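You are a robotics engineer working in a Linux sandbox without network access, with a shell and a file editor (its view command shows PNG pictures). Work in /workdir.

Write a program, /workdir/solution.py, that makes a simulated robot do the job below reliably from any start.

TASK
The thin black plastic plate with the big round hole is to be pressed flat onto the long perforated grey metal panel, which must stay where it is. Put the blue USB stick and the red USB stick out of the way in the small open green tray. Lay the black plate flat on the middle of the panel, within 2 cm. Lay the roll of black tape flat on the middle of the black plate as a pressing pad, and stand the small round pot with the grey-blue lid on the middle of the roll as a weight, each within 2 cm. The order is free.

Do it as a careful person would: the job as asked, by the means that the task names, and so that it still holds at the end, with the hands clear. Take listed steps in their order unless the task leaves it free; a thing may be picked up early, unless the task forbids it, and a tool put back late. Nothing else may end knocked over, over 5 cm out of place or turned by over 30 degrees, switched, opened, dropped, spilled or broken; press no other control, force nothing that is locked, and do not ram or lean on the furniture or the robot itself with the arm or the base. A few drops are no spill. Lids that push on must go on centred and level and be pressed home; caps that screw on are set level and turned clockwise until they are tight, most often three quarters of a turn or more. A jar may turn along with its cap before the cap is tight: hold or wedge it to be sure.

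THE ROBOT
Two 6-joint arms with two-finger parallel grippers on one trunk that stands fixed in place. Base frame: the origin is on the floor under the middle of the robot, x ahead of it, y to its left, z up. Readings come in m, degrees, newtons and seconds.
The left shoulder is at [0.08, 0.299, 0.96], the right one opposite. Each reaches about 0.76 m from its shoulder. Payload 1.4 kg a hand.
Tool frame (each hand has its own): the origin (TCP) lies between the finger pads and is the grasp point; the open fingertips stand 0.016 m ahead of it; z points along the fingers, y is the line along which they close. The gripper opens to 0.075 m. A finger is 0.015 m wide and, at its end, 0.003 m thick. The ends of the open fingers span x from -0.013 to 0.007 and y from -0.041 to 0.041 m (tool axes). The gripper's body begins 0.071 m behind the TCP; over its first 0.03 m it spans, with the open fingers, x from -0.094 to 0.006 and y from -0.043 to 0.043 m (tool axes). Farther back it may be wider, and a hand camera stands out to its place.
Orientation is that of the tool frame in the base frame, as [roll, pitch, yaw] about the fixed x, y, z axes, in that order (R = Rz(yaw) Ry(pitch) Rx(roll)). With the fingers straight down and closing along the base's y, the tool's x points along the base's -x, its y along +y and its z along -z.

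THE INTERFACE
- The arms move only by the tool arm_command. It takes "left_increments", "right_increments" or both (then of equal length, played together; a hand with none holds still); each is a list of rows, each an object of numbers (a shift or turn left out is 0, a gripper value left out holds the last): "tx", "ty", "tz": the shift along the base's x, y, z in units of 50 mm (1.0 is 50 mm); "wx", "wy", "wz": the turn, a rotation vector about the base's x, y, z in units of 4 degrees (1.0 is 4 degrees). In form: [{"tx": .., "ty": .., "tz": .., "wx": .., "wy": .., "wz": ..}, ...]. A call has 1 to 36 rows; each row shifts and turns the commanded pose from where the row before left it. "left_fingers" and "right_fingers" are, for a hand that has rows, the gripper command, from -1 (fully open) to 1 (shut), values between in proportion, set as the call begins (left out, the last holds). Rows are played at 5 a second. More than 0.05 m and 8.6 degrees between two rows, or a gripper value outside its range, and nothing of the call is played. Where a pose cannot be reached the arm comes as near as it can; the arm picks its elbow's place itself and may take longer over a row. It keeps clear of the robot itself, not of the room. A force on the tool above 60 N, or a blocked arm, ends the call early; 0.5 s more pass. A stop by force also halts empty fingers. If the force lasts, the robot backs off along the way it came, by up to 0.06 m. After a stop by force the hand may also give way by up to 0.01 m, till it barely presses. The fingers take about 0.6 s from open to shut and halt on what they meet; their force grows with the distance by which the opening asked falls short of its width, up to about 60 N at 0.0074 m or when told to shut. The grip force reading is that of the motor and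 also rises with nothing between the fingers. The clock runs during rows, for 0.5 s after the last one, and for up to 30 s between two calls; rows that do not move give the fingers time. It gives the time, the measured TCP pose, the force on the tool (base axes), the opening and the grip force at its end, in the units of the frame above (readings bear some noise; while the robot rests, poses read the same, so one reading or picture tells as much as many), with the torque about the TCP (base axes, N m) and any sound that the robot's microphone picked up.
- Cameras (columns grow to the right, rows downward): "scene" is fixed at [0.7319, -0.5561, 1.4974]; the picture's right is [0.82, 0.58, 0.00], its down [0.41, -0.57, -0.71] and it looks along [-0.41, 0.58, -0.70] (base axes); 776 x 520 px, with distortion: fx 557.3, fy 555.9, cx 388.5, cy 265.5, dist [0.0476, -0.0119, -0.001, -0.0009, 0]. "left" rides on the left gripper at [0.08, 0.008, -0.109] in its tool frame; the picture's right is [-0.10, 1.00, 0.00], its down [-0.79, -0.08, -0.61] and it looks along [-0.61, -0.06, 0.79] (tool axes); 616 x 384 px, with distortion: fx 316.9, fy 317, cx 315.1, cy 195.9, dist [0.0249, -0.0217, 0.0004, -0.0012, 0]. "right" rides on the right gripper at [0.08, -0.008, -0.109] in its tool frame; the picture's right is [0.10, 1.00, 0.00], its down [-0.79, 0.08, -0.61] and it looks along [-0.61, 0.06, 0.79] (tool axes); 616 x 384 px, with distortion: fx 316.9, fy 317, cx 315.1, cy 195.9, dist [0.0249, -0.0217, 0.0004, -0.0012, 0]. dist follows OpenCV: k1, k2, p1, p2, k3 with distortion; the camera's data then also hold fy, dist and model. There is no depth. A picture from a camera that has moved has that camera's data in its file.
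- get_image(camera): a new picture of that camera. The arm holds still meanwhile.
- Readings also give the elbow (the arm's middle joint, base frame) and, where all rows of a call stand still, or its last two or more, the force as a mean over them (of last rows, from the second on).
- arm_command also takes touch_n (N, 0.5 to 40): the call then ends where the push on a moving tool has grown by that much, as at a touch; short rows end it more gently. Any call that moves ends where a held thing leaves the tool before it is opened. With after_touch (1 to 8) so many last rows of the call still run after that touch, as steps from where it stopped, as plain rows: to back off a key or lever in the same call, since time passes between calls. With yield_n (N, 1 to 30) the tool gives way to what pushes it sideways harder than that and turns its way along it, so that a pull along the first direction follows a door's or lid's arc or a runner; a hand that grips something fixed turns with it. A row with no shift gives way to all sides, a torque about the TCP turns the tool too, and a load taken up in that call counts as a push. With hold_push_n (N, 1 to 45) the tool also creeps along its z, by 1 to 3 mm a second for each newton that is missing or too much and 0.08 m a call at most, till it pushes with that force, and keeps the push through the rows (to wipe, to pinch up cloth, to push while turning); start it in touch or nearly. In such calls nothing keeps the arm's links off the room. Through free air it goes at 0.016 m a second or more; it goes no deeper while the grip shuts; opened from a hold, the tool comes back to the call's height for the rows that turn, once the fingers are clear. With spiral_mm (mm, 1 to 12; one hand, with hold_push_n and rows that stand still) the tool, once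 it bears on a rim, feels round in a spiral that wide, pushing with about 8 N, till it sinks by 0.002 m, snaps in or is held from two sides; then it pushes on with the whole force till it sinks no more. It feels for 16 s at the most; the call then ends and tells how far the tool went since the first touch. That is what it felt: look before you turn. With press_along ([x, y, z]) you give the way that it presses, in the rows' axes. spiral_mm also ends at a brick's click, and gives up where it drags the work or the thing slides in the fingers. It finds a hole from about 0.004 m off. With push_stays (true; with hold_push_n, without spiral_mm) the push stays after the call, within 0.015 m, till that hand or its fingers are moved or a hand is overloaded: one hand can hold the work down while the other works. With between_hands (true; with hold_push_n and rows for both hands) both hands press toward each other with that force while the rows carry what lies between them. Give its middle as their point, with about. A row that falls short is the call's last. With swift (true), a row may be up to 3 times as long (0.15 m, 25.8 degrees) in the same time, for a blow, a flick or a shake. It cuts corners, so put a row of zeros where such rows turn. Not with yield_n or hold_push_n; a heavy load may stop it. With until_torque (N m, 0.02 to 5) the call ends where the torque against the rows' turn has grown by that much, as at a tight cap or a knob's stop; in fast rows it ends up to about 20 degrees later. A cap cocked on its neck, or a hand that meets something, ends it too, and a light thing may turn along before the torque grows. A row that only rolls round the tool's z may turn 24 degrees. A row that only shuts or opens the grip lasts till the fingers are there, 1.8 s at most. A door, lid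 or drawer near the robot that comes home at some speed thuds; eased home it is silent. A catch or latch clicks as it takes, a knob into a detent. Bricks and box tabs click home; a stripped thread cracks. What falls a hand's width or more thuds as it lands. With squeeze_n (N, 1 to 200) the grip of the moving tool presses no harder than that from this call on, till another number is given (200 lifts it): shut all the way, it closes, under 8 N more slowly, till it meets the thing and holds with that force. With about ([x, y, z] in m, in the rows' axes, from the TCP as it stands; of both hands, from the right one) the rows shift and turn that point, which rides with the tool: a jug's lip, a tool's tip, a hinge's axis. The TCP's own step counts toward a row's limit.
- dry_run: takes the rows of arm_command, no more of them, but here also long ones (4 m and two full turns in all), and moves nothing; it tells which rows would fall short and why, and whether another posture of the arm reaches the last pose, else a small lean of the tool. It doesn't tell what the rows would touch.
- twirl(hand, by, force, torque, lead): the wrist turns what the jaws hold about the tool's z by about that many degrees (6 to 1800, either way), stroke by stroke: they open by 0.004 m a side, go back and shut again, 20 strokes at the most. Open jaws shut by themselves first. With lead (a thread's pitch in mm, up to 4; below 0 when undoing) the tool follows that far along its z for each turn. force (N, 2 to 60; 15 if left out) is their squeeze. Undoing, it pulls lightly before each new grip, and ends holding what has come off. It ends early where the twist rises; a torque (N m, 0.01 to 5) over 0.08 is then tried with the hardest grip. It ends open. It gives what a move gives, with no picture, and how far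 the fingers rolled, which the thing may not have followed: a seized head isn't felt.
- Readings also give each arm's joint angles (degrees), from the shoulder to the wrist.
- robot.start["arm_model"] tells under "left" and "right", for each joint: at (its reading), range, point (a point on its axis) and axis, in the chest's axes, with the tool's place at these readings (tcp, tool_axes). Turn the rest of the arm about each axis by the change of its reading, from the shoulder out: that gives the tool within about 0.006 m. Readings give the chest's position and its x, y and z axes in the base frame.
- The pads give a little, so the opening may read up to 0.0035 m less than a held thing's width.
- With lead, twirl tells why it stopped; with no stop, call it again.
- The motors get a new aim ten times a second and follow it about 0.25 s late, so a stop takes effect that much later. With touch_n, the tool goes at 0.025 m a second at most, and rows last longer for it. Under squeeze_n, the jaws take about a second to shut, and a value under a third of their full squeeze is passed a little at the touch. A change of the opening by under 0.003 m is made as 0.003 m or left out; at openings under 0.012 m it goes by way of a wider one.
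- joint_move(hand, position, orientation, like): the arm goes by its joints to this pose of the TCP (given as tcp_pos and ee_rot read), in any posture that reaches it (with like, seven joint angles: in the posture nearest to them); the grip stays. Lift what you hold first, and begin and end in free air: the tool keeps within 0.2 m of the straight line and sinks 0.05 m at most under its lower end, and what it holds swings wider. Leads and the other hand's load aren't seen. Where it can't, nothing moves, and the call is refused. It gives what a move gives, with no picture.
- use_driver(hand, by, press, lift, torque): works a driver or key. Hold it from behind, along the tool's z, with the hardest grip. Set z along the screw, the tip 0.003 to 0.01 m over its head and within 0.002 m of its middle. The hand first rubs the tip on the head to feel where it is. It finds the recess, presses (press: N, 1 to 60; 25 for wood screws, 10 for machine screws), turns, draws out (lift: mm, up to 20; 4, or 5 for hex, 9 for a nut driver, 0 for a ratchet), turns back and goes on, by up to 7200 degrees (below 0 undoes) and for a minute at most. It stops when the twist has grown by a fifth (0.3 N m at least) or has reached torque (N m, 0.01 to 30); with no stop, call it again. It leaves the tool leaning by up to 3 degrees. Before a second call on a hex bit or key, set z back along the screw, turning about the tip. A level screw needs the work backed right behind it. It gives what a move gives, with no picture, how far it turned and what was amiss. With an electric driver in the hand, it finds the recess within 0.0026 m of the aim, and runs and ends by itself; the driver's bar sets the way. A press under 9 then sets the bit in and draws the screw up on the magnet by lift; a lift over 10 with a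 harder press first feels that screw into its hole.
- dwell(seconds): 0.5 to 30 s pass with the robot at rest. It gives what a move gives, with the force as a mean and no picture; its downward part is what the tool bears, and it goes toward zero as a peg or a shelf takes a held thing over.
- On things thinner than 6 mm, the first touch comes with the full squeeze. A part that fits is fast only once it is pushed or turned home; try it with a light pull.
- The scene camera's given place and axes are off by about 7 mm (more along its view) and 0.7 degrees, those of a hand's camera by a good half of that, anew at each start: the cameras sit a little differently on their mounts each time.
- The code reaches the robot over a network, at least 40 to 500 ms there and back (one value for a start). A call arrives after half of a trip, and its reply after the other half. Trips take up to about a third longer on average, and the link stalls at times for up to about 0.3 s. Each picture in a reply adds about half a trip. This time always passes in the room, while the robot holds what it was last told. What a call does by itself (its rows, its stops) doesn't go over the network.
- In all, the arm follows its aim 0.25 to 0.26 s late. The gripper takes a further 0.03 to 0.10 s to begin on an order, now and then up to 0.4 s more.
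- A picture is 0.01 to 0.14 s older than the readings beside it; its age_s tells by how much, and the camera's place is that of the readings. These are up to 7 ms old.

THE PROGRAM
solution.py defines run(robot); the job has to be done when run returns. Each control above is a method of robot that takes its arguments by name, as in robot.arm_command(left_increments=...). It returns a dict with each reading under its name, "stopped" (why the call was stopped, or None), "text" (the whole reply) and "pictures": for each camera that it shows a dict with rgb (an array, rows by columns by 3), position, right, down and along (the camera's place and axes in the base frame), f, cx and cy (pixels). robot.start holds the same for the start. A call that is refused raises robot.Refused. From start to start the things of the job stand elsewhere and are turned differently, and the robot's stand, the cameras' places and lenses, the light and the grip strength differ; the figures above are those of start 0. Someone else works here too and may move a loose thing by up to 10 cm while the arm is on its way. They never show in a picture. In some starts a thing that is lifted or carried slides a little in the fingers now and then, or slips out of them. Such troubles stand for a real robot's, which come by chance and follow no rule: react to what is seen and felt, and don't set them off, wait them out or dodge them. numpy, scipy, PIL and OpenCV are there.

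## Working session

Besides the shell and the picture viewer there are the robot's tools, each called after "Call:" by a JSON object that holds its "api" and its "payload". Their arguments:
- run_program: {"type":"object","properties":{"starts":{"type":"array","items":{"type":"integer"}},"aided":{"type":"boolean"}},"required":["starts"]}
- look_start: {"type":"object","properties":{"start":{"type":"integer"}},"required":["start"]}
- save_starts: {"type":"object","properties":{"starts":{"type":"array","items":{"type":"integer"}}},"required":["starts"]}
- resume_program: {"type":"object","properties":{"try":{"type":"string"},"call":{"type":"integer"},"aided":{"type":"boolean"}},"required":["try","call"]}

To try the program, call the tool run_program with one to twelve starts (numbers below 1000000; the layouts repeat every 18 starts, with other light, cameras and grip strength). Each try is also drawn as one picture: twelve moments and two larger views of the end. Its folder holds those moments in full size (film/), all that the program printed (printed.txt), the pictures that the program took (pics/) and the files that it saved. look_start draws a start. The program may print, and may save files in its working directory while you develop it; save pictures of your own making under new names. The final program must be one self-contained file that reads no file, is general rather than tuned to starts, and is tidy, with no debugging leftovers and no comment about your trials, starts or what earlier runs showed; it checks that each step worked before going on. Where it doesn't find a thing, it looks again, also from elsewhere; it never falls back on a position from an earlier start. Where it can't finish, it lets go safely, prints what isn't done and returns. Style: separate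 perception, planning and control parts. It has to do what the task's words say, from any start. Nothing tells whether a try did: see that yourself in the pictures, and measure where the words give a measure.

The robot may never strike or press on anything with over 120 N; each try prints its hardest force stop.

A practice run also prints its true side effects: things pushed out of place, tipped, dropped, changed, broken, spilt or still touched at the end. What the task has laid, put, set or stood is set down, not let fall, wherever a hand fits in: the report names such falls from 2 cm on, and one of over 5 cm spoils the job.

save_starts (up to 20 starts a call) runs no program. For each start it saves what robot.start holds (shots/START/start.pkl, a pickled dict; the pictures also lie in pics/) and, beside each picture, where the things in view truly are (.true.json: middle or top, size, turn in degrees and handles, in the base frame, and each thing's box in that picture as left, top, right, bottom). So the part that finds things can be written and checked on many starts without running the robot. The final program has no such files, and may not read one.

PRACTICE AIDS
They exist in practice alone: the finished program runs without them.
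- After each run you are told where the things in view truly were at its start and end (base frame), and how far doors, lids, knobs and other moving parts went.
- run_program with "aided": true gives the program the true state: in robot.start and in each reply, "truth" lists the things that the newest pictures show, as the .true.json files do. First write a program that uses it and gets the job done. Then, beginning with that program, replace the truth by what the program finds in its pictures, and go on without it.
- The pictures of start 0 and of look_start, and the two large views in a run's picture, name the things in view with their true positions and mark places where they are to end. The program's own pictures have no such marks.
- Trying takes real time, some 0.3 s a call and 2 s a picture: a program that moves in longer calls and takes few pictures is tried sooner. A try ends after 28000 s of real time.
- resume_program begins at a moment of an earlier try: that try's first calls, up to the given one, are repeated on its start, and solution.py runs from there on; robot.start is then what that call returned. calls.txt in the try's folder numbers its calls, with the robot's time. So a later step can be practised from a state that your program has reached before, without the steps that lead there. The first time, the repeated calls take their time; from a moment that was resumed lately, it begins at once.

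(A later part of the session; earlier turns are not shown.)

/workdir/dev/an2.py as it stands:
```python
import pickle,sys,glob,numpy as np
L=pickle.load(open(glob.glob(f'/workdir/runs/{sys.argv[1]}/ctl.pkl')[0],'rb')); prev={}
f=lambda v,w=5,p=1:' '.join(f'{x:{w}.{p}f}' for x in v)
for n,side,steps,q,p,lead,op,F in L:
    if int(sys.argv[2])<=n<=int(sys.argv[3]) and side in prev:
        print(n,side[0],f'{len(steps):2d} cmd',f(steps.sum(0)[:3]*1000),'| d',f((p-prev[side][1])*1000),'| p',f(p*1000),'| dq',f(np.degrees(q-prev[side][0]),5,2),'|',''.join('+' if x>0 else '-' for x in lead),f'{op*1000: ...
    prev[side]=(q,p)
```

Call:
{"api": "run_program", "payload": {"starts": [30,31,32,33,34,35,36,37,38,39,40,41], "aided": true}}

```text
start 30: the program ran to its end; ended at 1020 s after 466 calls; force stops 0; side effects: none; picture: runs/017_start30/film.png
truly, at the start (base frame, m): usb stick middle [0.532, 0.122, 0.728], turned 84.0 degrees; green sorting tray top [0.664, 0.326, 0.723], turned -157.0 degrees; usb stick middle [0.445, 0.171, 0.728], turned 84.0 degrees; black fan cover middle [0.53, 0.276, 0.724], turned 84.0 degrees; keyboard backing plate middle [0.452, 0.019, 0.723], turned 84.0 degrees; insulating tape middle [0.373, -0.211, 0.731], turned -78.0 degrees; thermal paste pot middle [0.419, -0.349, 0.735], turned 84.0 degrees; broken white clip middle [0.433, -0.103, 0.725], turned 94.0 degrees; paste pot lid middle [0.419, -0.349, 0.748], turned 84.0 degrees; white connector middle [0.619, -0.348, 0.92], turned 140.0 degrees; paste spreader middle [0.467, 0.461, 0.725], turned 159.0 degrees
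truly, at the end (base frame, m): usb stick middle [0.678, 0.324, 0.739], turned -153.0 degrees; green sorting tray top [0.665, 0.326, 0.723], turned -157.0 degrees; usb stick middle [0.678, 0.32, 0.73], turned -151.0 degrees; black fan cover middle [0.449, 0.017, 0.726], turned 84.0 degrees; keyboard backing plate middle [0.453, 0.019, 0.723], turned 84.0 degrees; insulating tape middle [0.453, 0.021, 0.737], turned -64.0 degrees; thermal paste pot middle [0.456, 0.022, 0.76], turned 99.0 degrees; white connector middle [0.619, -0.348, 0.92], turned 140.0 degrees; paste spreader middle [0.467, 0.461, 0.725], turned 159.0 degrees; power jack lead middle [0.652, -0.432, 0.918]; black brush middle [0.48, 0.57, 0.729], turned 166.0 degrees; power jack middle [0.654, -0.52, 0.902], turned 99.0 degrees; paste pot lid middle [0.456, 0.022, 0.773], turned 99.0 degrees; alcohol spray trigger middle [0.658, 0.561, 0.902], turned to -0.0 degrees (shut 0.0, open 20.0)
truly, parts that move: laptop lid turns from 0 (shut) to 125 (open) degrees: -0 at the start, -0 to -0 on the way, -0 at the end; top middle drawer unit drawer slides from 0 (shut) to 455 (open) mm: 0 at the start, 0 to 0 on the way, 0 at the end; alcohol spray trigger turns from 0 (shut) to 20 (open) degrees: -0 at the start, -0 to -0 on the way, -0 at the end
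The red USB stick is in its place.
The blue USB stick is in its place.
The black plate is in its place.
The tape roll is in its place.
The pot is in its place.
A step failed: the red USB stick was not found.
A step failed: the red USB stick was not found.
A step failed: the red USB stick was not found.
A step failed: the red USB stick was not found.
A step failed: the red USB stick was not found.
A step failed: the red USB stick was not found.
A step failed: the red USB stick was not found.
A step failed: the red USB stick was not found.
Not in place: red USB stick

start 31: the program ran to its end; ended at 386 s after 205 calls; force stops 0; side effects: none; picture: runs/017_start31/film.png
truly, at the start (base frame, m): usb stick middle [0.55, 0.107, 0.718], turned 87.0 degrees; green sorting tray top [0.604, 0.388, 0.713], turned -142.0 degrees; usb stick middle [0.461, 0.152, 0.718], turned 87.0 degrees; black fan cover middle [0.454, 0.274, 0.713], turned 87.0 degrees; keyboard backing plate middle [0.477, 0.0, 0.712], turned 87.0 degrees; insulating tape middle [0.427, -0.24, 0.721], turned 97.0 degrees; thermal paste pot middle [0.463, -0.369, 0.724], turned 87.0 degrees; broken white clip middle [0.464, -0.123, 0.715], turned 97.0 degrees; paste spreader middle [0.467, 0.442, 0.714], turned 162.0 degrees; paste pot lid middle [0.463, -0.369, 0.738], turned 87.0 degrees; green sorting tray middle [0.604, 0.388, 0.726], turned -142.0 degrees; black brush middle [0.474, 0.552, 0.718], turned 169.0 degrees; alcohol spray trigger middle [0.652, 0.552, 0.892], turned to -0.0 degrees (shut 0.0, open 20.0); white connector middle [0.667, -0.37, 0.91], turned -177.0 degrees
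truly, at the end (base frame, m): usb stick middle [0.612, 0.405, 0.72], turned -175.0 degrees; green sorting tray top [0.601, 0.394, 0.713], turned -141.0 degrees; usb stick middle [0.582, 0.381, 0.72], turned 141.0 degrees; black fan cover middle [0.478, 0.0, 0.715], turned 87.0 degrees; keyboard backing plate middle [0.477, 0.0, 0.712], turned 87.0 degrees; insulating tape middle [0.477, 0.0, 0.727], turned -177.0 degrees; thermal paste pot middle [0.481, 0.002, 0.749], turned 126.0 degrees; paste spreader middle [0.467, 0.442, 0.714], turned 162.0 degrees; white connector middle [0.667, -0.37, 0.91], turned -177.0 degrees; black brush middle [0.474, 0.552, 0.718], turned 169.0 degrees; green sorting tray middle [0.601, 0.394, 0.726], turned -141.0 degrees; power jack lead middle [0.709, -0.438, 0.908]; alcohol spray trigger middle [0.652, 0.552, 0.892], turned to -0.0 degrees (shut 0.0, open 20.0); paste pot lid middle [0.481, 0.002, 0.763], turned 126.0 degrees
truly, parts that move: alcohol spray trigger turns from 0 (shut) to 20 (open) degrees: -0 at the start, -0 to -0 on the way, -0 at the end; top middle drawer unit drawer slides from 0 (shut) to 455 (open) mm: 0 at the start, 0 to 0 on the way, 0 at the end; laptop lid turns from 0 (shut) to 125 (open) degrees: -0 at the start, -0 to -0 on the way, -0 at the end; bench scale tare button slides from 0 (shut) to 2 (open) mm: -0 at the start, -0 to -0 on the way, -0 at the end; spray bottle trigger turns from 0 (shut) to 20 (open) degrees: -0 at the start, -0 to -0 on the way, -0 at the end
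The red USB stick is in its place.
The blue USB stick is in its place.
The black plate is in its place.
The tape roll is in its place.
The pot is in its place.
The job is done.

start 32: the program ran to its end; ended at 346 s after 192 calls; force stops 0; side effects: none; picture: runs/017_start32/film.png
truly, at the start (base frame, m): usb stick middle [0.509, 0.22, 0.729], turned 92.0 degrees; green sorting tray top [0.582, 0.376, 0.724], turned 8.0 degrees; usb stick middle [0.416, 0.256, 0.73], turned 92.0 degrees; black fan cover middle [0.341, 0.41, 0.725], turned 92.0 degrees; keyboard backing plate middle [0.446, 0.107, 0.724], turned 92.0 degrees; insulating tape middle [0.51, -0.159, 0.733], turned 37.0 degrees; thermal paste pot middle [0.467, -0.262, 0.736], turned 92.0 degrees; broken white clip middle [0.445, -0.017, 0.727], turned 103.0 degrees; paste spreader middle [0.394, 0.546, 0.726], turned 167.0 degrees; paste pot lid middle [0.467, -0.262, 0.75], turned 92.0 degrees; green sorting tray middle [0.582, 0.376, 0.738], turned 8.0 degrees; black brush middle [0.391, 0.655, 0.73], turned 174.0 degrees
truly, at the end (base frame, m): usb stick middle [0.595, 0.371, 0.732], turned -152.0 degrees; green sorting tray top [0.583, 0.376, 0.724], turned 8.0 degrees; usb stick middle [0.564, 0.375, 0.732], turned -122.0 degrees; black fan cover middle [0.45, 0.102, 0.727], turned 93.0 degrees; keyboard backing plate middle [0.446, 0.107, 0.724], turned 92.0 degrees; insulating tape middle [0.453, 0.105, 0.739], turned 49.0 degrees; thermal paste pot middle [0.456, 0.109, 0.761], turned 121.0 degrees; paste pot lid middle [0.456, 0.109, 0.775], turned 121.0 degrees; paste spreader middle [0.394, 0.546, 0.726], turned 167.0 degrees; green sorting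 tray middle [0.583, 0.376, 0.738], turned 8.0 degrees; black brush middle [0.391, 0.655, 0.73], turned 174.0 degrees; power jack middle [0.724, -0.396, 0.903], turned 101.0 degrees; white connector middle [0.726, -0.226, 0.921], turned 171.0 degrees; power jack lead middle [0.741, -0.306, 0.919]
truly, parts that move: laptop lid turns from 0 (shut) to 125 (open) degrees: -0 at the start, -0 to -0 on the way, -0 at the end; top middle drawer unit drawer slides from 0 (shut) to 455 (open) mm: 0 at the start, 0 to 0 on the way, 0 at the end; alcohol spray trigger turns from 0 (shut) to 20 (open) degrees: -0 at the start, -0 to -0 on the way, -0 at the end
The red USB stick is in its place.
The blue USB stick is in its place.
The black plate is in its place.
The tape roll is in its place.
The pot is in its place.
The job is done.

start 33: the program ran to its end; ended at 329 s after 196 calls; force stops 0; side effects: none; picture: runs/017_start33/film.png
truly, at the start (base frame, m): usb stick middle [0.5, 0.143, 0.718], turned 93.0 degrees; green sorting tray top [0.546, 0.359, 0.713], turned 41.0 degrees; usb stick middle [0.407, 0.178, 0.718], turned 93.0 degrees; black fan cover middle [0.352, 0.351, 0.714], turned 93.0 degrees; keyboard backing plate middle [0.438, 0.029, 0.713], turned 93.0 degrees; insulating tape middle [0.534, -0.225, 0.721], turned -65.0 degrees; thermal paste pot middle [0.465, -0.34, 0.725], turned 93.0 degrees; broken white clip middle [0.439, -0.095, 0.715], turned 103.0 degrees; paste spreader middle [0.382, 0.467, 0.715], turned 168.0 degrees; green sorting tray middle [0.546, 0.359, 0.727], turned 41.0 degrees; paste pot lid middle [0.465, -0.34, 0.738], turned 93.0 degrees; black brush middle [0.377, 0.577, 0.719], turned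 175.0 degrees
truly, at the end (base frame, m): usb stick middle [0.544, 0.373, 0.72], turned -170.0 degrees; green sorting tray top [0.545, 0.36, 0.713], turned 41.0 degrees; usb stick middle [0.526, 0.348, 0.72], turned 171.0 degrees; black fan cover middle [0.439, 0.026, 0.716], turned 93.0 degrees; keyboard backing plate middle [0.44, 0.029, 0.713], turned 93.0 degrees; insulating tape middle [0.444, 0.028, 0.727], turned -54.0 degrees; thermal paste pot middle [0.452, 0.03, 0.75], turned 103.0 degrees; paste spreader middle [0.382, 0.467, 0.715], turned 168.0 degrees; green sorting tray middle [0.545, 0.36, 0.727], turned 41.0 degrees; black brush middle [0.377, 0.577, 0.719], turned 175.0 degrees; paste pot lid middle [0.452, 0.03, 0.763], turned 103.0 degrees; alcohol spray middle [0.585, 0.598, 0.824], turned 3.0 degrees; power jack middle [0.723, -0.471, 0.892], turned 83.0 degrees
truly, parts that move: laptop lid turns from 0 (shut) to 125 (open) degrees: -0 at the start, -0 to -0 on the way, -0 at the end; top middle drawer unit drawer slides from 0 (shut) to 455 (open) mm: 0 at the start, 0 to 0 on the way, 0 at the end; alcohol spray trigger turns from 0 (shut) to 20 (open) degrees: -0 at the start, -0 to -0 on the way, -0 at the end; bench scale tare button slides from 0 (shut) to 2 (open) mm: -0 at the start, -0 to -0 on the way, -0 at the end; spray bottle trigger turns from 0 (shut) to 20 (open) degrees: -0 at the start, -0 to -0 on the way, -0 at the end
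The red USB stick is in its place.
The blue USB stick is in its place.
The black plate is in its place.
The tape roll is in its place.
The pot is in its place.
The job is done.

start 34: the program ran to its end; ended at 360 s after 205 calls; force stops 0; side effects: none; picture: runs/017_start34/film.png
truly, at the start (base frame, m): usb stick middle [0.504, 0.168, 0.734], turned 96.0 degrees; green sorting tray top [0.559, 0.343, 0.729], turned -78.0 degrees; usb stick middle [0.41, 0.199, 0.734], turned 95.0 degrees; black fan cover middle [0.331, 0.316, 0.729], turned 95.0 degrees; keyboard backing plate middle [0.447, 0.052, 0.728], turned 95.0 degrees; insulating tape middle [0.541, -0.224, 0.737], turned -55.0 degrees; thermal paste pot middle [0.489, -0.316, 0.74], turned 95.0 degrees; broken white clip middle [0.453, -0.072, 0.731], turned 106.0 degrees; green sorting tray middle [0.559, 0.343, 0.742], turned -78.0 degrees; paste pot lid middle [0.489, -0.316, 0.754], turned 95.0 degrees; paste spreader middle [0.373, 0.487, 0.73], turned 170.0 degrees; white connector middle [0.69, -0.281, 0.925], turned 175.0 degrees
truly, at the end (base frame, m): usb stick middle [0.547, 0.353, 0.736], turned -111.0 degrees; green sorting tray top [0.559, 0.343, 0.729], turned -79.0 degrees; usb stick middle [0.564, 0.326, 0.736], turned -132.0 degrees; black fan cover middle [0.453, 0.046, 0.731], turned 95.0 degrees; keyboard backing plate middle [0.447, 0.052, 0.728], turned 95.0 degrees; insulating tape middle [0.455, 0.048, 0.743], turned -51.0 degrees; thermal paste pot middle [0.458, 0.051, 0.765], turned 115.0 degrees; paste spreader middle [0.373, 0.487, 0.73], turned 170.0 degrees; green sorting tray middle [0.559, 0.343, 0.742], turned -79.0 degrees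; paste pot lid middle [0.458, 0.051, 0.779], turned 115.0 degrees; white connector middle [0.69, -0.281, 0.925], turned 175.0 degrees; power jack lead middle [0.742, -0.349, 0.923]; alcohol spray middle [0.57, 0.626, 0.84], turned 5.0 degrees
truly, parts that move: laptop lid turns from 0 (shut) to 125 (open) degrees: -0 at the start, -0 to -0 on the way, -0 at the end; top middle drawer unit drawer slides from 0 (shut) to 455 (open) mm: 0 at the start, 0 to 0 on the way, 0 at the end; alcohol spray trigger turns from 0 (shut) to 20 (open) degrees: -0 at the start, -0 to -0 on the way, -0 at the end
The red USB stick is in its place.
The blue USB stick is in its place.
The black plate is in its place.
The tape roll is in its place.
The pot is in its place.
The job is done.

start 35: the program ran to its end; ended at 430 s after 212 calls; force stops 0; side effects: none; picture: runs/017_start35/film.png
truly, at the start (base frame, m): usb stick middle [0.554, 0.207, 0.732], turned 92.0 degrees; green sorting tray top [0.576, 0.43, 0.727], turned -70.0 degrees; usb stick middle [0.462, 0.244, 0.733], turned 92.0 degrees; black fan cover middle [0.391, 0.368, 0.728], turned 92.0 degrees; keyboard backing plate middle [0.49, 0.095, 0.727], turned 92.0 degrees; insulating tape middle [0.589, -0.197, 0.736], turned 120.0 degrees; thermal paste pot middle [0.509, -0.275, 0.739], turned 92.0 degrees; broken white clip middle [0.488, -0.03, 0.73], turned 102.0 degrees; paste spreader middle [0.443, 0.534, 0.729], turned 167.0 degrees; green sorting tray middle [0.576, 0.43, 0.741], turned -70.0 degrees; paste pot lid middle [0.509, -0.275, 0.753], turned 92.0 degrees; black brush middle [0.441, 0.643, 0.733], turned 174.0 degrees
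truly, at the end (base frame, m): usb stick middle [0.576, 0.422, 0.735], turned 154.0 degrees; green sorting tray top [0.576, 0.43, 0.727], turned -70.0 degrees; usb stick middle [0.572, 0.45, 0.735], turned 164.0 degrees; black fan cover middle [0.494, 0.089, 0.73], turned 92.0 degrees; keyboard backing plate middle [0.49, 0.095, 0.727], turned 92.0 degrees; insulating tape middle [0.498, 0.094, 0.742], turned 151.0 degrees; thermal paste pot middle [0.498, 0.096, 0.764], turned 141.0 degrees; paste spreader middle [0.443, 0.534, 0.729], turned 167.0 degrees; paste pot lid middle [0.498, 0.096, 0.778], turned 141.0 degrees; green sorting tray middle [0.576, 0.43, 0.741], turned -70.0 degrees; black brush middle [0.441, 0.643, 0.733], turned 174.0 degrees
truly, parts that move: laptop lid turns from 0 (shut) to 125 (open) degrees: -0 at the start, -0 to -0 on the way, -0 at the end; top middle drawer unit drawer slides from 0 (shut) to 455 (open) mm: 0 at the start, 0 to 0 on the way, 0 at the end
The red USB stick is in its place.
The blue USB stick is in its place.
The black plate is in its place.
The tape roll is in its place.
The pot is in its place.
The job is done.

start 36: the program ran to its end; ended at 345 s after 194 calls; force stops 0; side effects: none; picture: runs/017_start36/film.png
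truly, at the start (base frame, m): usb stick middle [0.517, 0.194, 0.728], turned 90.0 degrees; green sorting tray top [0.589, 0.445, 0.723], turned -133.0 degrees; usb stick middle [0.426, 0.234, 0.728], turned 90.0 degrees; black fan cover middle [0.362, 0.401, 0.723], turned 90.0 degrees; keyboard backing plate middle [0.45, 0.083, 0.722], turned 90.0 degrees; insulating tape middle [0.359, -0.243, 0.731], turned -26.0 degrees; thermal paste pot middle [0.458, -0.286, 0.734], turned 90.0 degrees; broken white clip middle [0.444, -0.041, 0.725], turned 100.0 degrees; paste spreader middle [0.415, 0.524, 0.724], turned 165.0 degrees; paste pot lid middle [0.458, -0.286, 0.748], turned 90.0 degrees; green sorting tray middle [0.589, 0.445, 0.736], turned -133.0 degrees
truly, at the end (base frame, m): usb stick middle [0.574, 0.46, 0.73], turned -137.0 degrees; green sorting tray top [0.583, 0.447, 0.723], turned -134.0 degrees; usb stick middle [0.58, 0.432, 0.73], turned 21.0 degrees; black fan cover middle [0.454, 0.08, 0.725], turned 91.0 degrees; keyboard backing plate middle [0.454, 0.083, 0.722], turned 90.0 degrees; insulating tape middle [0.459, 0.083, 0.737], turned -6.0 degrees; thermal paste pot middle [0.466, 0.086, 0.759], turned 110.0 degrees; paste spreader middle [0.415, 0.524, 0.724], turned 165.0 degrees; paste pot lid middle [0.466, 0.086, 0.773], turned 110.0 degrees; green sorting tray middle [0.583, 0.447, 0.736], turned -134.0 degrees; power jack lead middle [0.709, -0.342, 0.917]; black brush middle [0.416, 0.634, 0.728], turned 172.0 degrees; alcohol spray trigger middle [0.594, 0.644, 0.902], turned to -0.0 degrees (shut 0.0, open 20.0)
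truly, parts that move: laptop lid turns from 0 (shut) to 125 (open) degrees: -0 at the start, -0 to -0 on the way, -0 at the end; top middle drawer unit drawer slides from 0 (shut) to 455 (open) mm: 0 at the start, 0 to 0 on the way, 0 at the end; alcohol spray trigger turns from 0 (shut) to 20 (open) degrees: -0 at the start, -0 to -0 on the way, -0 at the end; bench scale tare button slides from 0 (shut) to 2 (open) mm: -0 at the start, -0 to -0 on the way, -0 at the end
The red USB stick is in its place.
The blue USB stick is in its place.
The black plate is in its place.
The tape roll is in its place.
The pot is in its place.
The job is done.

start 37: the program ran to its end; ended at 371 s after 221 calls; force stops 0; side effects: none; picture: runs/017_start37/film.png
truly, at the start (base frame, m): usb stick middle [0.503, 0.108, 0.718], turned 86.0 degrees; green sorting tray top [0.597, 0.351, 0.714], turned 130.0 degrees; usb stick middle [0.415, 0.154, 0.719], turned 86.0 degrees; black fan cover middle [0.428, 0.329, 0.714], turned 86.0 degrees; keyboard backing plate middle [0.428, 0.003, 0.713], turned 86.0 degrees; insulating tape middle [0.464, -0.252, 0.722], turned 111.0 degrees; thermal paste pot middle [0.41, -0.366, 0.725], turned 86.0 degrees; paste spreader middle [0.425, 0.444, 0.715], turned 161.0 degrees; green sorting tray middle [0.597, 0.351, 0.727], turned 130.0 degrees; black brush middle [0.434, 0.554, 0.719], turned 168.0 degrees; paste pot lid middle [0.41, -0.366, 0.739], turned 86.0 degrees; alcohol spray trigger middle [0.612, 0.552, 0.892], turned to -0.0 degrees (shut 0.0, open 20.0); alcohol spray middle [0.642, 0.55, 0.825], turned -4.0 degrees; white connector middle [0.61, -0.367, 0.91], turned 157.0 degrees
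truly, at the end (base frame, m): usb stick middle [0.61, 0.342, 0.721], turned 174.0 degrees; green sorting tray top [0.597, 0.348, 0.714], turned 131.0 degrees; usb stick middle [0.581, 0.366, 0.721], turned -173.0 degrees; black fan cover middle [0.433, -0.003, 0.716], turned 86.0 degrees; keyboard backing plate middle [0.428, 0.003, 0.713], turned 86.0 degrees; insulating tape middle [0.433, -0.003, 0.728], turned 126.0 degrees; thermal paste pot middle [0.434, 0.0, 0.75], turned 115.0 degrees; paste spreader middle [0.425, 0.444, 0.715], turned 161.0 degrees; white connector middle [0.61, -0.367, 0.91], turned 157.0 degrees; broken white clip middle [0.414, -0.121, 0.716], turned 97.0 degrees; black brush middle [0.434, 0.554, 0.719], turned 168.0 degrees; power jack lead middle [0.654, -0.441, 0.908]; green sorting tray middle [0.597, 0.348, 0.727], turned 131.0 degrees; paste pot lid middle [0.434, 0.0, 0.764], turned 115.0 degrees; power jack middle [0.652, -0.528, 0.892], turned 96.0 degrees; purple lid middle [0.659, -0.574, 0.881], turned 83.0 degrees
truly, parts that move: alcohol spray trigger turns from 0 (shut) to 20 (open) degrees: -0 at the start, -0 to -0 on the way, -0 at the end; laptop lid turns from 0 (shut) to 125 (open) degrees: -0 at the start, -0 to -0 on the way, -0 at the end; top middle drawer unit drawer slides from 0 (shut) to 455 (open) mm: 0 at the start, 0 to 0 on the way, 0 at the end
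The red USB stick is in its place.
The blue USB stick is in its place.
A step failed: the left arm was stopped: stopped in row 13 (left hand): the held thing left the tool; the commanded pose is now the measured one.
The black plate is in its place.
The tape roll is in its place.
The pot is in its place.
The job is done.

start 38: the program ran to its end; ended at 402 s after 205 calls; force stops 0; side effects: none; picture: runs/017_start38/film.png
truly, at the start (base frame, m): usb stick middle [0.53, 0.146, 0.717], turned 85.0 degrees; green sorting tray top [0.673, 0.295, 0.712], turned -125.0 degrees; usb stick middle [0.443, 0.193, 0.717], turned 85.0 degrees; black fan cover middle [0.437, 0.394, 0.712], turned 85.0 degrees; keyboard backing plate middle [0.453, 0.042, 0.711], turned 85.0 degrees; insulating tape middle [0.519, -0.21, 0.72], turned 172.0 degrees; thermal paste pot middle [0.428, -0.327, 0.723], turned 85.0 degrees; broken white clip middle [0.437, -0.082, 0.714], turned 95.0 degrees; paste spreader middle [0.458, 0.483, 0.713], turned 160.0 degrees; paste pot lid middle [0.428, -0.327, 0.737], turned 85.0 degrees; green sorting tray middle [0.673, 0.295, 0.725], turned -125.0 degrees; black brush middle [0.469, 0.593, 0.717], turned 167.0 degrees; white connector middle [0.678, -0.343, 0.909], turned 175.0 degrees; alcohol spray trigger middle [0.647, 0.587, 0.891], turned to -0.0 degrees (shut 0.0, open 20.0)
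truly, at the end (base frame, m): usb stick middle [0.67, 0.309, 0.719], turned -165.0 degrees; green sorting tray top [0.663, 0.301, 0.712], turned -127.0 degrees; usb stick middle [0.646, 0.281, 0.719], turned 175.0 degrees; black fan cover middle [0.455, 0.037, 0.714], turned 85.0 degrees; keyboard backing plate middle [0.453, 0.042, 0.711], turned 85.0 degrees; insulating tape middle [0.457, 0.037, 0.726], turned -175.0 degrees; thermal paste pot middle [0.464, 0.041, 0.748], turned 97.0 degrees; paste spreader middle [0.458, 0.483, 0.713], turned 160.0 degrees; white connector middle [0.678, -0.343, 0.909], turned 175.0 degrees; paste pot lid middle [0.464, 0.041, 0.762], turned 97.0 degrees; black brush middle [0.469, 0.593, 0.717], turned 167.0 degrees; alcohol spray trigger middle [0.647, 0.587, 0.891], turned to -0.0 degrees (shut 0.0, open 20.0); purple lid middle [0.673, -0.54, 0.879], turned 82.0 degrees
truly, parts that move: alcohol spray trigger turns from 0 (shut) to 20 (open) degrees: -0 at the start, -0 to -0 on the way, -0 at the end; laptop lid turns from 0 (shut) to 125 (open) degrees: -0 at the start, -0 to -0 on the way, -0 at the end; top middle drawer unit drawer slides from 0 (shut) to 455 (open) mm: 0 at the start, 0 to 0 on the way, 0 at the end; bench scale tare button slides from 0 (shut) to 2 (open) mm: -0 at the start, -0 to -0 on the way, -0 at the end
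The red USB stick is in its place.
The blue USB stick is in its place.
The black plate is in its place.
The tape roll is in its place.
The pot is in its place.
The job is done.

start 39: the program ran to its end; ended at 497 s after 312 calls; force stops 0; side effects: none; picture: runs/017_start39/film.png
truly, at the start (base frame, m): usb stick middle [0.528, 0.144, 0.734], turned 90.0 degrees; green sorting tray top [0.666, 0.38, 0.729], turned 108.0 degrees; usb stick middle [0.437, 0.185, 0.734], turned 89.0 degrees; black fan cover middle [0.479, 0.326, 0.73], turned 89.0 degrees; keyboard backing plate middle [0.459, 0.034, 0.729], turned 89.0 degrees; insulating tape middle [0.486, -0.188, 0.737], turned -129.0 degrees; thermal paste pot middle [0.462, -0.336, 0.741], turned 89.0 degrees; broken white clip middle [0.452, -0.09, 0.731], turned 100.0 degrees; paste spreader middle [0.43, 0.475, 0.731], turned 164.0 degrees; paste pot lid middle [0.462, -0.336, 0.754], turned 89.0 degrees; black brush middle [0.433, 0.585, 0.735], turned 171.0 degrees; green sorting tray middle [0.666, 0.38, 0.743], turned 108.0 degrees
truly, at the end (base frame, m): usb stick middle [0.67, 0.386, 0.736], turned -121.0 degrees; green sorting tray top [0.675, 0.381, 0.729], turned 109.0 degrees; usb stick middle [0.683, 0.359, 0.736], turned -129.0 degrees; black fan cover middle [0.475, 0.033, 0.732], turned 88.0 degrees; keyboard backing plate middle [0.472, 0.039, 0.729], turned 88.0 degrees; insulating tape middle [0.472, 0.029, 0.743], turned -8.0 degrees; thermal paste pot middle [0.471, 0.029, 0.766], turned 100.0 degrees; paste spreader middle [0.43, 0.475, 0.731], turned 164.0 degrees; broken white clip middle [0.423, -0.122, 0.731], turned -107.0 degrees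; black brush middle [0.433, 0.585, 0.735], turned 171.0 degrees; power jack lead middle [0.69, -0.395, 0.924]; paste pot lid middle [0.471, 0.029, 0.779], turned 100.0 degrees
truly, parts that move: laptop lid turns from 0 (shut) to 125 (open) degrees: -0 at the start, -0 to -0 on the way, -0 at the end; top middle drawer unit drawer slides from 0 (shut) to 455 (open) mm: 0 at the start, 0 to 0 on the way, 0 at the end; alcohol spray trigger turns from 0 (shut) to 20 (open) degrees: -0 at the start, -0 to -0 on the way, -0 at the end; bench scale tare button slides from 0 (shut) to 2 (open) mm: -0 at the start, -0 to -0 on the way, -0 at the end; spray bottle trigger turns from 0 (shut) to 20 (open) degrees: -0 at the start, -0 to -0 on the way, -0 at the end
The red USB stick is in its place.
The blue USB stick is in its place.
The black plate is in its place.
The tape roll is not yet in its place.
The black plate is not yet in its place.
A step failed: the left arm was stopped: stopped in row 3 (left hand): the held thing left the tool; the commanded pose is now the measured one.
The tape roll is in its place.
The pot is in its place.
The job is done.

start 40: the program ran to its end; ended at 376 s after 204 calls; force stops 0; side effects: none; picture: runs/017_start40/film.png
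truly, at the start (base frame, m): usb stick middle [0.545, 0.184, 0.73], turned 94.0 degrees; green sorting tray top [0.595, 0.37, 0.725], turned 4.0 degrees; usb stick middle [0.451, 0.217, 0.73], turned 94.0 degrees; black fan cover middle [0.412, 0.329, 0.725], turned 94.0 degrees; keyboard backing plate middle [0.486, 0.068, 0.724], turned 94.0 degrees; insulating tape middle [0.436, -0.188, 0.733], turned -43.0 degrees; thermal paste pot middle [0.52, -0.3, 0.736], turned 94.0 degrees; paste spreader middle [0.419, 0.505, 0.726], turned 169.0 degrees; green sorting tray middle [0.595, 0.37, 0.738], turned 4.0 degrees; paste pot lid middle [0.52, -0.3, 0.75], turned 94.0 degrees; black brush middle [0.412, 0.615, 0.73], turned 176.0 degrees
truly, at the end (base frame, m): usb stick middle [0.6, 0.361, 0.735], turned -156.0 degrees; green sorting tray top [0.595, 0.37, 0.725], turned 4.0 degrees; usb stick middle [0.573, 0.369, 0.732], turned -125.0 degrees; black fan cover middle [0.489, 0.063, 0.727], turned 94.0 degrees; keyboard backing plate middle [0.486, 0.068, 0.724], turned 94.0 degrees; insulating tape middle [0.495, 0.066, 0.739], turned -37.0 degrees; thermal paste pot middle [0.502, 0.07, 0.761], turned 112.0 degrees; paste spreader middle [0.419, 0.505, 0.726], turned 169.0 degrees; paste pot lid middle [0.502, 0.07, 0.775], turned 112.0 degrees; green sorting tray middle [0.595, 0.37, 0.738], turned 4.0 degrees; black brush middle [0.412, 0.615, 0.73], turned 176.0 degrees
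truly, parts that move: top middle drawer unit drawer slides from 0 (shut) to 455 (open) mm: 0 at the start, 0 to 0 on the way, 0 at the end; laptop lid turns from 0 (shut) to 125 (open) degrees: -0 at the start, -0 to -0 on the way, -0 at the end; alcohol spray trigger turns from 0 (shut) to 20 (open) degrees: -0 at the start, -0 to -0 on the way, -0 at the end; middle middle drawer unit drawer slides from 0 (shut) to 455 (open) mm: 0 at the start, 0 to 0 on the way, 0 at the end; spray bottle trigger turns from 0 (shut) to 20 (open) degrees: -0 at the start, -0 to -0 on the way, -0 at the end
The red USB stick is in its place.
The blue USB stick is in its place.
The black plate is in its place.
The tape roll is in its place.
The pot is in its place.
The job is done.

start 41: the program ran to its end; ended at 346 s after 202 calls; force stops 0; side effects: none; picture: runs/017_start41/film.png
truly, at the start (base frame, m): usb stick middle [0.526, 0.166, 0.723], turned 89.0 degrees; green sorting tray top [0.525, 0.346, 0.718], turned -100.0 degrees; usb stick middle [0.436, 0.209, 0.723], turned 88.0 degrees; black fan cover middle [0.375, 0.348, 0.719], turned 88.0 degrees; keyboard backing plate middle [0.455, 0.058, 0.718], turned 88.0 degrees; insulating tape middle [0.385, -0.199, 0.726], turned -123.0 degrees; thermal paste pot middle [0.451, -0.312, 0.73], turned 88.0 degrees; broken white clip middle [0.445, -0.066, 0.72], turned 99.0 degrees; green sorting tray middle [0.525, 0.346, 0.732], turned -100.0 degrees; paste spreader middle [0.435, 0.499, 0.72], turned 163.0 degrees; paste pot lid middle [0.451, -0.312, 0.743], turned 88.0 degrees; black brush middle [0.439, 0.609, 0.724], turned 170.0 degrees; alcohol spray trigger middle [0.618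, 0.614, 0.897], turned to -0.0 degrees (shut 0.0, open 20.0)
truly, at the end (base frame, m): usb stick middle [0.525, 0.364, 0.725], turned 32.0 degrees; green sorting tray top [0.525, 0.346, 0.718], turned -101.0 degrees; usb stick middle [0.523, 0.328, 0.725], turned -156.0 degrees; black fan cover middle [0.455, 0.055, 0.721], turned 89.0 degrees; keyboard backing plate middle [0.455, 0.058, 0.718], turned 88.0 degrees; insulating tape middle [0.46, 0.058, 0.732], turned -107.0 degrees; thermal paste pot middle [0.462, 0.064, 0.755], turned 118.0 degrees; green sorting tray middle [0.525, 0.346, 0.732], turned -101.0 degrees; paste spreader middle [0.435, 0.499, 0.72], turned 163.0 degrees; paste pot lid middle [0.462, 0.064, 0.768], turned 118.0 degrees; white connector middle [0.677, -0.299, 0.915], turned 155.0 degrees; broken white clip middle [0.445, -0.066, 0.72], turned 99.0 degrees; black brush middle [0.439, 0.609, 0.724], turned 170.0 degrees; power jack lead middle [0.71, -0.378, 0.913]
truly, parts that move: alcohol spray trigger turns from 0 (shut) to 20 (open) degrees: -0 at the start, -0 to -0 on the way, -0 at the end; laptop lid turns from 0 (shut) to 125 (open) degrees: -0 at the start, -0 to -0 on the way, -0 at the end; top middle drawer unit drawer slides from 0 (shut) to 455 (open) mm: 0 at the start, 0 to 0 on the way, 0 at the end
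The red USB stick is in its place.
A step failed: the blue USB stick is no longer under the hand.
The blue USB stick is in its place.
The black plate is in its place.
The tape roll is in its place.
The pot is in its place.
The job is done.
```

```bash
cd /workdir; cut -c1-150 runs/017_start30/log.txt | sed -n '/GRASP red/,/GRASP black/p'; echo; cut -c1-150 runs/017_start39/log.txt | sed -n '/^The black plate is in/,/GRASP pot/p'
```

```text
[ 27    87s] GRASP red USB stick left yaw 264 pitch 35 roll 0 w 18 (449.4,162.5,712.0 84)
[ 31   104s]     confirm red USB stick (448.6,160.4,712.0 84) col 0.84 edge 0.89 vis 1.00 err [-2.  -1.4] yaw 0 tilt 0
[ 37   112s]     confirm red USB stick (449.6,160.5,712.0 84) col 0.84 edge 0.90 vis 1.00 err [-1.1 -1.3] yaw 0 tilt 0
[ 45   122s]   touch True miss [-0.6 -0.9  0.2] [-2.2, 0.2, 2.9]
[ 47   124s]   lift 1.8 [-1.4 -0.6  1.4] calls 2
[ 48   128s]   grip 17.2 15.9 tip z 7.1
[ 48   128s]   release (681.9,315.1,714.0 -137) pitch 35 roll -16 gap 7
[ 51   137s]     confirm green tray (666.5,321.5,710.0 24) col 0.95 edge 1.06 vis 0.76 err [-3.1  4.7] yaw 1 tilt 0
[ 51   137s]   release (681.1,318.2,714.0 -136) pitch 35 roll -16 gap 7
[ 60   150s]   touch True miss [-0.5  1.   3.1] [-4.0, -0.1, 0.5]
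[ 60   150s]   let go, opening 17.0
[ 63   155s]     confirm green tray (667.7,319.2,710.0 23) col 0.86 edge 1.09 vis 0.89 err [-1.9  2.4] yaw 0 tilt 0
[ 63   155s]     confirm red USB stick (679.2,315.5,714.0 -149) col 0.87 edge 1.03 vis 1.00 err [1.6 3.7] yaw 0 tilt 0
The red USB stick is in its place.
[ 63   155s] GRASP blue USB stick left yaw 264 pitch 35 roll 0 w 18 (536.1,113.4,712.0 84)
[ 66   165s]     confirm blue USB stick (536.0,114.6,712.0 84) col 0.75 edge 0.84 vis 1.00 err [-1.6  1.7] yaw 0 tilt 12
[ 71   172s]     confirm blue USB stick (535.3,111.1,712.0 84) col 0.80 edge 0.82 vis 1.00 err [-2.3 -1.7] yaw 0 tilt 12
[ 81   184s]   touch True miss [ 2.1 -0.5 -1. ] [1.4, 0.2, 0.7]
[ 83   186s]   lift 1.8 [-0.4 -0.1  2.1] calls 2
[ 84   190s]   grip 17.2 15.6 tip z 8.3
[ 84   190s]   release (679.5,314.5,714.0 -147) pitch 35 roll -8 gap -4
[ 87   200s]     confirm green tray (668.2,321.5,710.0 23) col 0.87 edge 1.09 vis 0.76 err [-1.4  4.7] yaw 0 tilt 0
[ 87   200s]   release (680.0,316.7,714.0 -147) pitch 35 roll -8 gap -4
[ 88   202s]   lift 4.1 [0.9 0.1 9.1] calls 1
[100   223s]   touch True miss [ 7.1 -0.6  9.1] [11.1, 1.2, -0.6]
[100   223s]   let go, opening 17.2
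[103   228s]     confirm green tray (668.0,319.4,710.0 23) col 0.82 edge 1.10 vis 0.91 err [-2.6  2.6] yaw 0 tilt 0
[103   228s]     confirm blue USB stick (697.1,322.9,714.0 -154) col 0.86 edge 1.05 vis 1.00 err [13.5  8. ] yaw 1 tilt 0
The blue USB stick is in its place.
[103   228s] GRASP black plate left yaw -6 pitch 15 roll 0 w 20 (533.6,268.3,710.0 84)

The black plate is in its place.
[166   277s] GRASP tape roll right yaw 330 pitch 35 roll 0 w 62 (484.2,-197.1,718.0 0)
[169   284s]     confirm tape roll (489.1,-198.2,718.0 0) col 0.97 edge 1.07 vis 1.00 err [ 2.8 -2.7] yaw 0 tilt 0
[174   290s]     confirm tape roll (488.4,-198.1,718.0 0) col 0.98 edge 0.99 vis 1.00 err [ 2.1 -2.5] yaw 0 tilt 0
[180   299s]   grip 60.4 18.8 tip z 3.9
[180   299s]   release (456.1,21.0,724.0 89) pitch 35 roll 0 gap 0
[183   305s]     confirm black plate (449.3,33.6,720.0 91) col 0.49 edge 0.99 vis 0.82 err [-2.   4.2] yaw 0 tilt 0
[183   305s]   release (428.4,-100.2,720.0 40) pitch 35 roll 0 gap 29
[184   306s]   lift 1.2 [0.1 1.  3.3] calls 1
[193   318s]   touch True miss [31.  15.5 10.4] [0.3, 0.6, 6.1]
[193   318s]   let go, opening 59.2
[196   323s]     confirm black plate (450.3,37.6,720.0 69) col 0.65 edge 1.09 vis 0.90 err [4.  4.2] yaw 0 tilt 0
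[196   323s]     confirm tape roll (453.9,-88.2,720.0 0) col 0.92 edge 1.05 vis 1.00 err [4.6 1.4] yaw 0 tilt 0
The tape roll is not yet in its place.
[196   323s] GRASP black plate left yaw -21 pitch 15 roll 0 w 20 (450.3,37.6,720.0 69)
[200   332s]     confirm black plate (444.9,33.0,720.0 68) col 0.90 edge 1.23 vis 0.98 err [-1.4 -0.4] yaw 1 tilt 0
[206   339s]     confirm black plate (445.0,32.2,720.0 68) col 0.84 edge 1.19 vis 0.87 err [-1.3 -1.2] yaw 1 tilt 0
[214   347s]   touch True miss [1.1 0.5 2.2] [-1.5, 0.5, 4.4]
[215   350s]   grip 19.1 18.4 tip z 4.3
[215   350s]   release (463.5,19.7,720.0 89) pitch 15 roll 0 gap 18
[226   363s]   touch True miss [ 3.4 -0.5  2.4] [-0.8, 0.1, 3.3]
[226   363s]   let go, opening 19.1
[229   366s]   lift 1.5 [ 0.6 -0.8  1.1] calls 3
[232   371s]     panel score 0.37 (472.9,31.0,720.0 88)
[232   371s]     confirm black plate (463.7,18.6,720.0 90) col 0.85 edge 1.21 vis 1.00 err [ 0.4 -0.9] yaw 0 tilt 0
The black plate is not yet in its place.
[232   371s] GRASP black plate left yaw -0 pitch 15 roll 0 w 20 (463.7,18.6,720.0 90)
[235   374s]     confirm black plate (463.5,19.4,720.0 90) col 0.82 edge 1.20 vis 1.00 err [ 0.2 -0. ] yaw 0 tilt 0
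[241   382s]     confirm black plate (463.1,18.0,720.0 90) col 0.66 edge 1.14 vis 0.87 err [-0.2 -1.4] yaw 0 tilt 0
[248   389s]   touch True miss [-0.8 -0.5  2.7] [1.6, -0.6, 1.9]
[249   392s]   grip 19.1 18.4 tip z 4.5
[249   392s]   release (475.8,26.4,720.0 88) pitch 15 roll 0 gap 20
[251   395s]    TEXT stopped in row 3 (left hand): the held thing left the tool; the commanded pose is now the measured one []
A step failed: the left arm was stopped: stopped in row 3 (left hand): the held thing left the tool; the commanded pose is now the measured one.
[253   399s] GRASP tape roll right yaw 310 pitch 25 roll 0 w 62 (453.9,-88.2,720.0 0)
[256   407s]     confirm tape roll (451.4,-89.0,720.0 0) col 0.97 edge 1.04 vis 1.00 err [ 1.  -1.4] yaw 0 tilt 0
[260   411s]     confirm tape roll (452.8,-90.7,720.0 0) col 0.95 edge 1.02 vis 1.00 err [ 2.5 -3.1] yaw 0 tilt 0
[265   419s]   grip 59.5 19.4 tip z 8.2
[265   419s]   release (473.3,23.7,724.0 88) pitch 25 roll 0 gap 0
[268   425s]     confirm black plate (474.5,25.8,720.0 86) col 0.66 edge 1.14 vis 0.76 err [-0.8  0.3] yaw 1 tilt 0
[268   425s]   release (473.9,24.8,724.0 87) pitch 25 roll 0 gap 0
[275   434s]   touch True miss [0.8 0.  3.5] [-6.2, -4.6, 2.0]
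[275   434s]   let go, opening 59.5
[278   438s]     confirm black plate (474.7,27.7,720.0 87) col 0.61 edge 1.15 vis 0.58 err [-0.6  2.2] yaw 1 tilt 0
[278   438s]     confirm tape roll (471.6,22.8,724.0 0) col 0.95 edge 0.96 vis 1.00 err [-0.7  1.4] yaw 0 tilt 0
The tape roll is in its place.
[278   438s] GRASP pot right yaw 0 pitch 35 roll 0 w 45 (459.6,-345.9,718.0 0)
```

```bash
cd /workdir; cut -c1-150 runs/017_start39/log.txt | sed -n '/GRASP black/,/^The black plate is in/p' | head -14; head -3 runs/017_start39/log.txt; cd dev; python3 an2.py 017_start39 150 167;  python3 an2.py 017_start39 181 194; echo; cut -c1-150 ../runs/017_start37/log.txt | sed -n '/GRASP black/,/^The black plate is in/p'
```

```text
[127   225s] GRASP black plate left yaw -1 pitch 15 roll 0 w 20 (480.1,318.8,718.0 89)
[130   231s]     confirm black plate (480.8,321.8,718.0 89) col 0.95 edge 1.27 vis 1.00 err [1.5 3.3] yaw 0 tilt 0
[136   238s]     confirm black plate (480.5,320.3,718.0 88) col 0.90 edge 1.23 vis 0.86 err [1.2 1.8] yaw 1 tilt 0
[144   247s]   touch True miss [3.2 1.  2.4] [-0.6, -0.5, 4.3]
[145   250s]   grip 19.2 17.0 tip z 2.3
[145   250s]   release (462.2,21.9,720.0 89) pitch 15 roll 0 gap 120
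[155   264s]   touch True miss [ 0.6 -1.8  2.7] [-4.2, 2.3, 2.9]
[155   264s]   let go, opening 19.2
[163   272s]   lift 1.5 [-1.5 -0.   0.9] calls 8
[166   277s]     panel score 0.44 (460.6,24.2,720.0 89)
[166   277s]     confirm black plate (456.1,21.0,720.0 89) col 0.88 edge 1.24 vis 1.00 err [-0.2 -0.4] yaw 1 tilt 0
The black plate is in its place.
[196   323s] GRASP black plate left yaw -21 pitch 15 roll 0 w 20 (450.3,37.6,720.0 69)
[200   332s]     confirm black plate (444.9,33.0,720.0 68) col 0.90 edge 1.23 vis 0.98 err [-1.4 -0.4] yaw 1 tilt 0
[  0     0s] panel (459.3,26.4,720.0 89)
[  0     0s] true panel (459.0,34.0,730.0 89)
[ 13    40s] calibrated left 6 misfit [1.3 1.4 1.  1.  1.3 0.6] tips [-0.2 -0.2  0.2  0. ] off [ 0.7 -0.1 -1.  -0.3  1.2 -1.5] [-1.8 -5.7 -7.8  0.   1.2 -0.3] [203.5 205.  198.5]
150 l  3 cmd  -2.1   1.1 -11.6 | d  -0.3  -0.4  -7.5 | p 455.2  78.9 745.5 | dq  0.04  1.03  0.00 -0.84 -0.04  0.03 | +++--+ 19 [1.4, 0.1, 1.0]
151 l  2 cmd  -0.6   0.3  -3.1 | d  -0.4   0.5  -2.9 | p 454.8  79.4 742.6 | dq -0.04  0.30  0.19 -0.41 -0.03 -0.06 | +++--+ 19 [1.0, 0.2, 1.6]
152 l  2 cmd  -0.0   0.0  -3.0 | d  -1.1  -0.0  -3.1 | p 453.7  79.4 739.5 | dq  0.06  0.22  0.41 -0.61 -0.00  0.03 | +++--+ 19 [0.1, 0.9, 1.2]
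153 l  2 cmd  -0.0   0.0  -3.0 | d   1.0  -0.4  -0.2 | p 454.7  79.0 739.3 | dq -0.01  0.05 -0.01 -0.28  0.01  0.03 | +++--+ 19 [-1.8, 2.0, 2.5]
154 l  2 cmd  -0.0   0.0  -3.0 | d   1.0  -0.6  -0.5 | p 455.7  78.4 738.8 | dq  0.01  0.09 -0.03 -0.31  0.00 -0.01 | +++--+ 19 [-2.0, 1.0, 4.1]
155 l  2 cmd   0.1  -0.0   6.0 | d  -0.0  -0.1   0.3 | p 455.7  78.4 739.1 | dq  0.01 -0.04 -0.02  0.06 -0.00  0.01 | +++--+ 19 [-4.2, 2.3, 2.9]
156 l  2 cmd   5.3  -2.8  12.2 | d   0.2   0.2   0.5 | p 455.8  78.5 739.7 | dq -0.01 -0.06 -0.03  0.09  0.05 -0.01 | +-+--+ 19 [0.1, 0.0, -0.9]
157 l  2 cmd   0.3  -0.4   1.0 | d   0.1   0.0   0.3 | p 455.9  78.5 740.0 | dq -0.00 -0.04 -0.02  0.06  0.00 -0.00 | +-+--+ 19 [0.2, 0.9, -2.8]
158 l  2 cmd   0.1  -0.3   0.6 | d   0.4  -0.3  -0.1 | p 456.3  78.2 739.9 | dq  0.01 -0.07  0.19 -0.37  0.00 -0.01 | +-+--+ 19 [2.7, -2.0, -2.5]
159 l  2 cmd  -2.9   1.3  -0.1 | d  -1.7   0.5   0.1 | p 454.6  78.7 740.0 | dq -0.01 -0.00 -0.06  0.51 -0.16  0.02 | +-++-+ 19 [1.8, -1.1, -1.9]
160 l  2 cmd   0.0  -0.1   0.1 | d   0.0   0.0   0.0 | p 454.6  78.7 740.0 | dq  0.00  0.00  0.00  0.00  0.00  0.00 | +-++-+ 19 [2.1, -0.3, -1.9]
161 l  2 cmd   0.0  -0.1   0.1 | d  -0.2  -0.3   0.0 | p 454.3  78.4 740.0 | dq  0.05 -0.02  0.02 -0.01  0.01 -0.02 | +-++-+ 19 [3.2, -1.7, -1.9]
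162 l  2 cmd   0.0  -0.0   0.0 | d   0.0   0.0   0.0 | p 454.3  78.4 740.0 | dq  0.00  0.00  0.00  0.00  0.00  0.00 | +-++-+ 19 [3.8, -1.1, -2.6]
163 l  2 cmd   0.0  -0.0   0.0 | d  -0.2  -0.1   0.0 | p 454.1  78.3 740.0 | dq  0.02  0.01 -0.02  0.06 -0.00  0.01 | +-++-+ 19 [3.5, -1.7, -2.2]
164 l  3 cmd   0.0   0.0   0.0 | d  -0.1  -0.8   1.1 | p 454.0  77.5 741.2 | dq  0.12 -0.20  0.09 -0.04  0.07  0.00 | +-++-+ 31 [3.4, -1.6, -2.2]
165 l 12 cmd -22.8   0.5  79.3 | d -19.4   0.5  80.7 | p 434.7  78.1 821.8 | dq  0.98 -11.86  0.80 11.17 -0.18  1.23 | +-++-+ 31 [5.0, -1.5, -1.4]
167 l 16 cmd -135.5 249.1 175.5 | d -135.8 249.8 178.3 | p 298.9 327.8 1000.1 | dq -36.37 -34.42  6.85 41.16 -6.41 -34.50 | ---+-- 31 [0.4, -0.7, -2.2]
181 r  3 cmd   6.0   2.5  29.7 | d  -2.7  -2.4  18.1 | p 480.4 -196.1 756.0 | dq -0.15 -3.24  0.23  3.24  0.03 -0.00 | +--+++ 59 [2.2, 0.6, -3.7]
182 r 22 cmd  38.8 165.1  -8.0 | d  42.1 164.6  -0.4 | p 522.6 -31.5 755.6 | dq  6.41 15.10 -28.07  4.95 -44.01 -72.31 | ++-+-- 59 [-5.0, -3.5, 1.1]
184 r  2 cmd   4.5   2.5  15.9 | d   0.1   1.0   3.3 | p 522.7 -30.5 758.9 | dq -0.01  0.00 -1.02  1.45 -0.37 -0.26 | +--+-- 59 [0.0, -0.4, -2.5]
185 r 14 cmd -109.6 -75.0  -8.5 | d -102.0 -69.5  -1.3 | p 420.7 -100.0 757.6 | dq  6.29 -20.85 41.29 -22.25 31.46 45.71 | +-+-++ 59 [2.8, 1.2, -1.5]
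186 r  2 cmd  -2.8  -3.9  -1.0 | d  -3.8  -3.3  -0.5 | p 416.9 -103.3 757.1 | dq -0.27 -0.73  1.59 -1.03 -0.37  0.39 | --+--+ 59 [3.3, 1.4, -2.7]
187 r  3 cmd  -4.7  -3.7 -19.5 | d   7.2   1.2  -1.4 | p 424.1 -102.2 755.7 | dq -0.44  0.85 -0.05 -2.43 -0.07 -0.21 | -++--+ 59 [-4.2, -2.4, 6.3]
188 r  3 cmd  -0.2  -0.1  -8.8 | d   5.0   2.5  -1.6 | p 429.0 -99.7 754.1 | dq -0.03  0.86 -0.17 -1.91  0.18 -0.02 | -++--+ 59 [-3.6, -2.4, 10.1]
189 r  3 cmd  -0.1  -0.1  -7.2 | d   7.4   4.4  -1.2 | p 436.5 -95.3 752.9 | dq  0.01  1.11 -0.19 -2.98  0.15 -0.28 | -++--+ 59 [-3.4, -0.6, 9.9]
190 r  3 cmd  -0.1  -0.1  -6.1 | d   4.3   2.9  -1.6 | p 440.8 -92.4 751.3 | dq  0.00  0.87 -0.13 -1.95  0.05  0.09 | -++--+ 59 [-4.1, -1.9, 12.4]
191 r  2 cmd  -0.1  -0.0  -4.4 | d   4.2   1.9  -0.3 | p 445.0 -90.4 751.0 | dq  0.02  0.61 -0.32 -1.20  0.30 -0.02 | -++--+ 59 [-3.5, -1.7, 12.1]
192 r  2 cmd  -0.1  -0.0  -4.1 | d   3.8   1.8  -0.4 | p 448.8 -88.7 750.6 | dq -0.01  0.58 -0.18 -1.38  0.17 -0.18 | -++--+ 59 [-4.9, -1.2, 12.8]
193 r  2 cmd   0.1   0.1   8.5 | d  -0.1   0.8   0.7 | p 448.6 -87.9 751.2 | dq  0.10 -0.09 -0.07  0.13  0.02 -0.01 | -++--+ 59 [0.3, 0.6, 6.1]
194 r  3 cmd   0.0   0.0   0.0 | d -13.4  -8.2 -13.0 | p 435.3 -96.1 738.3 | dq -0.11  0.72  0.63  2.43 -0.40  0.57 | -++--+ 75 [-1.4, -0.2, 6.6]

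[105   200s] GRASP black plate left yaw -4 pitch 15 roll 0 w 20 (428.9,333.9,726.0 86)
[108   204s]     confirm black plate (424.5,333.7,726.0 86) col 0.92 edge 1.26 vis 1.00 err [-2.1  5.5] yaw 0 tilt 0
[114   211s]     confirm black plate (425.2,332.4,726.0 85) col 0.90 edge 1.22 vis 0.84 err [-1.4  4.2] yaw 1 tilt 0
[123   220s]   touch True miss [ 0.7 -0.3  2.3] [-0.4, 0.4, 2.3]
[124   224s]   grip 19.0 17.0 tip z 2.3
[124   224s]   release (429.3,-2.5,728.0 86) pitch 15 roll 0 gap 149
[126   229s]    TEXT stopped in row 13 (left hand): the held thing left the tool; the commanded pose is now the measured one []
A step failed: the left arm was stopped: stopped in row 13 (left hand): the held thing left the tool; the commanded pose is now the measured one.
[128   233s] GRASP black plate left yaw -5 pitch 15 roll 0 w 20 (425.8,161.1,728.0 85)
[131   235s]     confirm black plate (421.8,185.5,728.0 85) col 0.87 edge 1.08 vis 1.00 err [-1.8 -0.8] yaw 0 tilt 1
[131   235s] GRASP black plate left yaw -5 pitch 15 roll 0 w 20 (421.8,185.5,728.0 85)
[133   236s]     confirm black plate (424.4,188.4,726.0 85) col 0.91 edge 1.23 vis 0.97 err [0.8 2.2] yaw 0 tilt 1
[139   243s]     confirm black plate (425.2,187.5,726.0 86) col 0.80 edge 1.09 vis 0.85 err [1.6 1.3] yaw 1 tilt 1
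[147   252s]   touch True miss [1.5 0.1 1.7] [0.4, 0.5, 3.1]
[148   255s]   grip 19.0 16.6 tip z 1.6
[148   255s]   release (429.3,-2.5,728.0 86) pitch 15 roll 0 gap 149
[157   267s]   touch True miss [ 7.2 -4.   4.2] [3.0, -1.8, 2.4]
[157   267s]   let go, opening 19.0
[160   270s]   lift 1.5 [-2.   0.7  1. ] calls 3
[163   275s]     panel score 0.39 (427.3,2.0,728.0 86)
[163   275s]     confirm black plate (432.1,-4.1,728.0 86) col 0.88 edge 1.22 vis 1.00 err [ 0.5 -0.4] yaw 0 tilt 0
The black plate is in its place.
```

```bash
cd /workdir/dev; python3 ov.py 017_start39 2 174 183 196 268
```

```text
Traceback (most recent call last):
  File "/workdir/dev/ov.py", line 20, in <module>
    V=views(sys.argv[1]); ns=sorted(V); ims=[]
  File "/workdir/dev/ov.py", line 9, in views
    rgb=cv2.imread(F[n])[...,::-1].copy()
                   ~^^^
KeyError: 311
```

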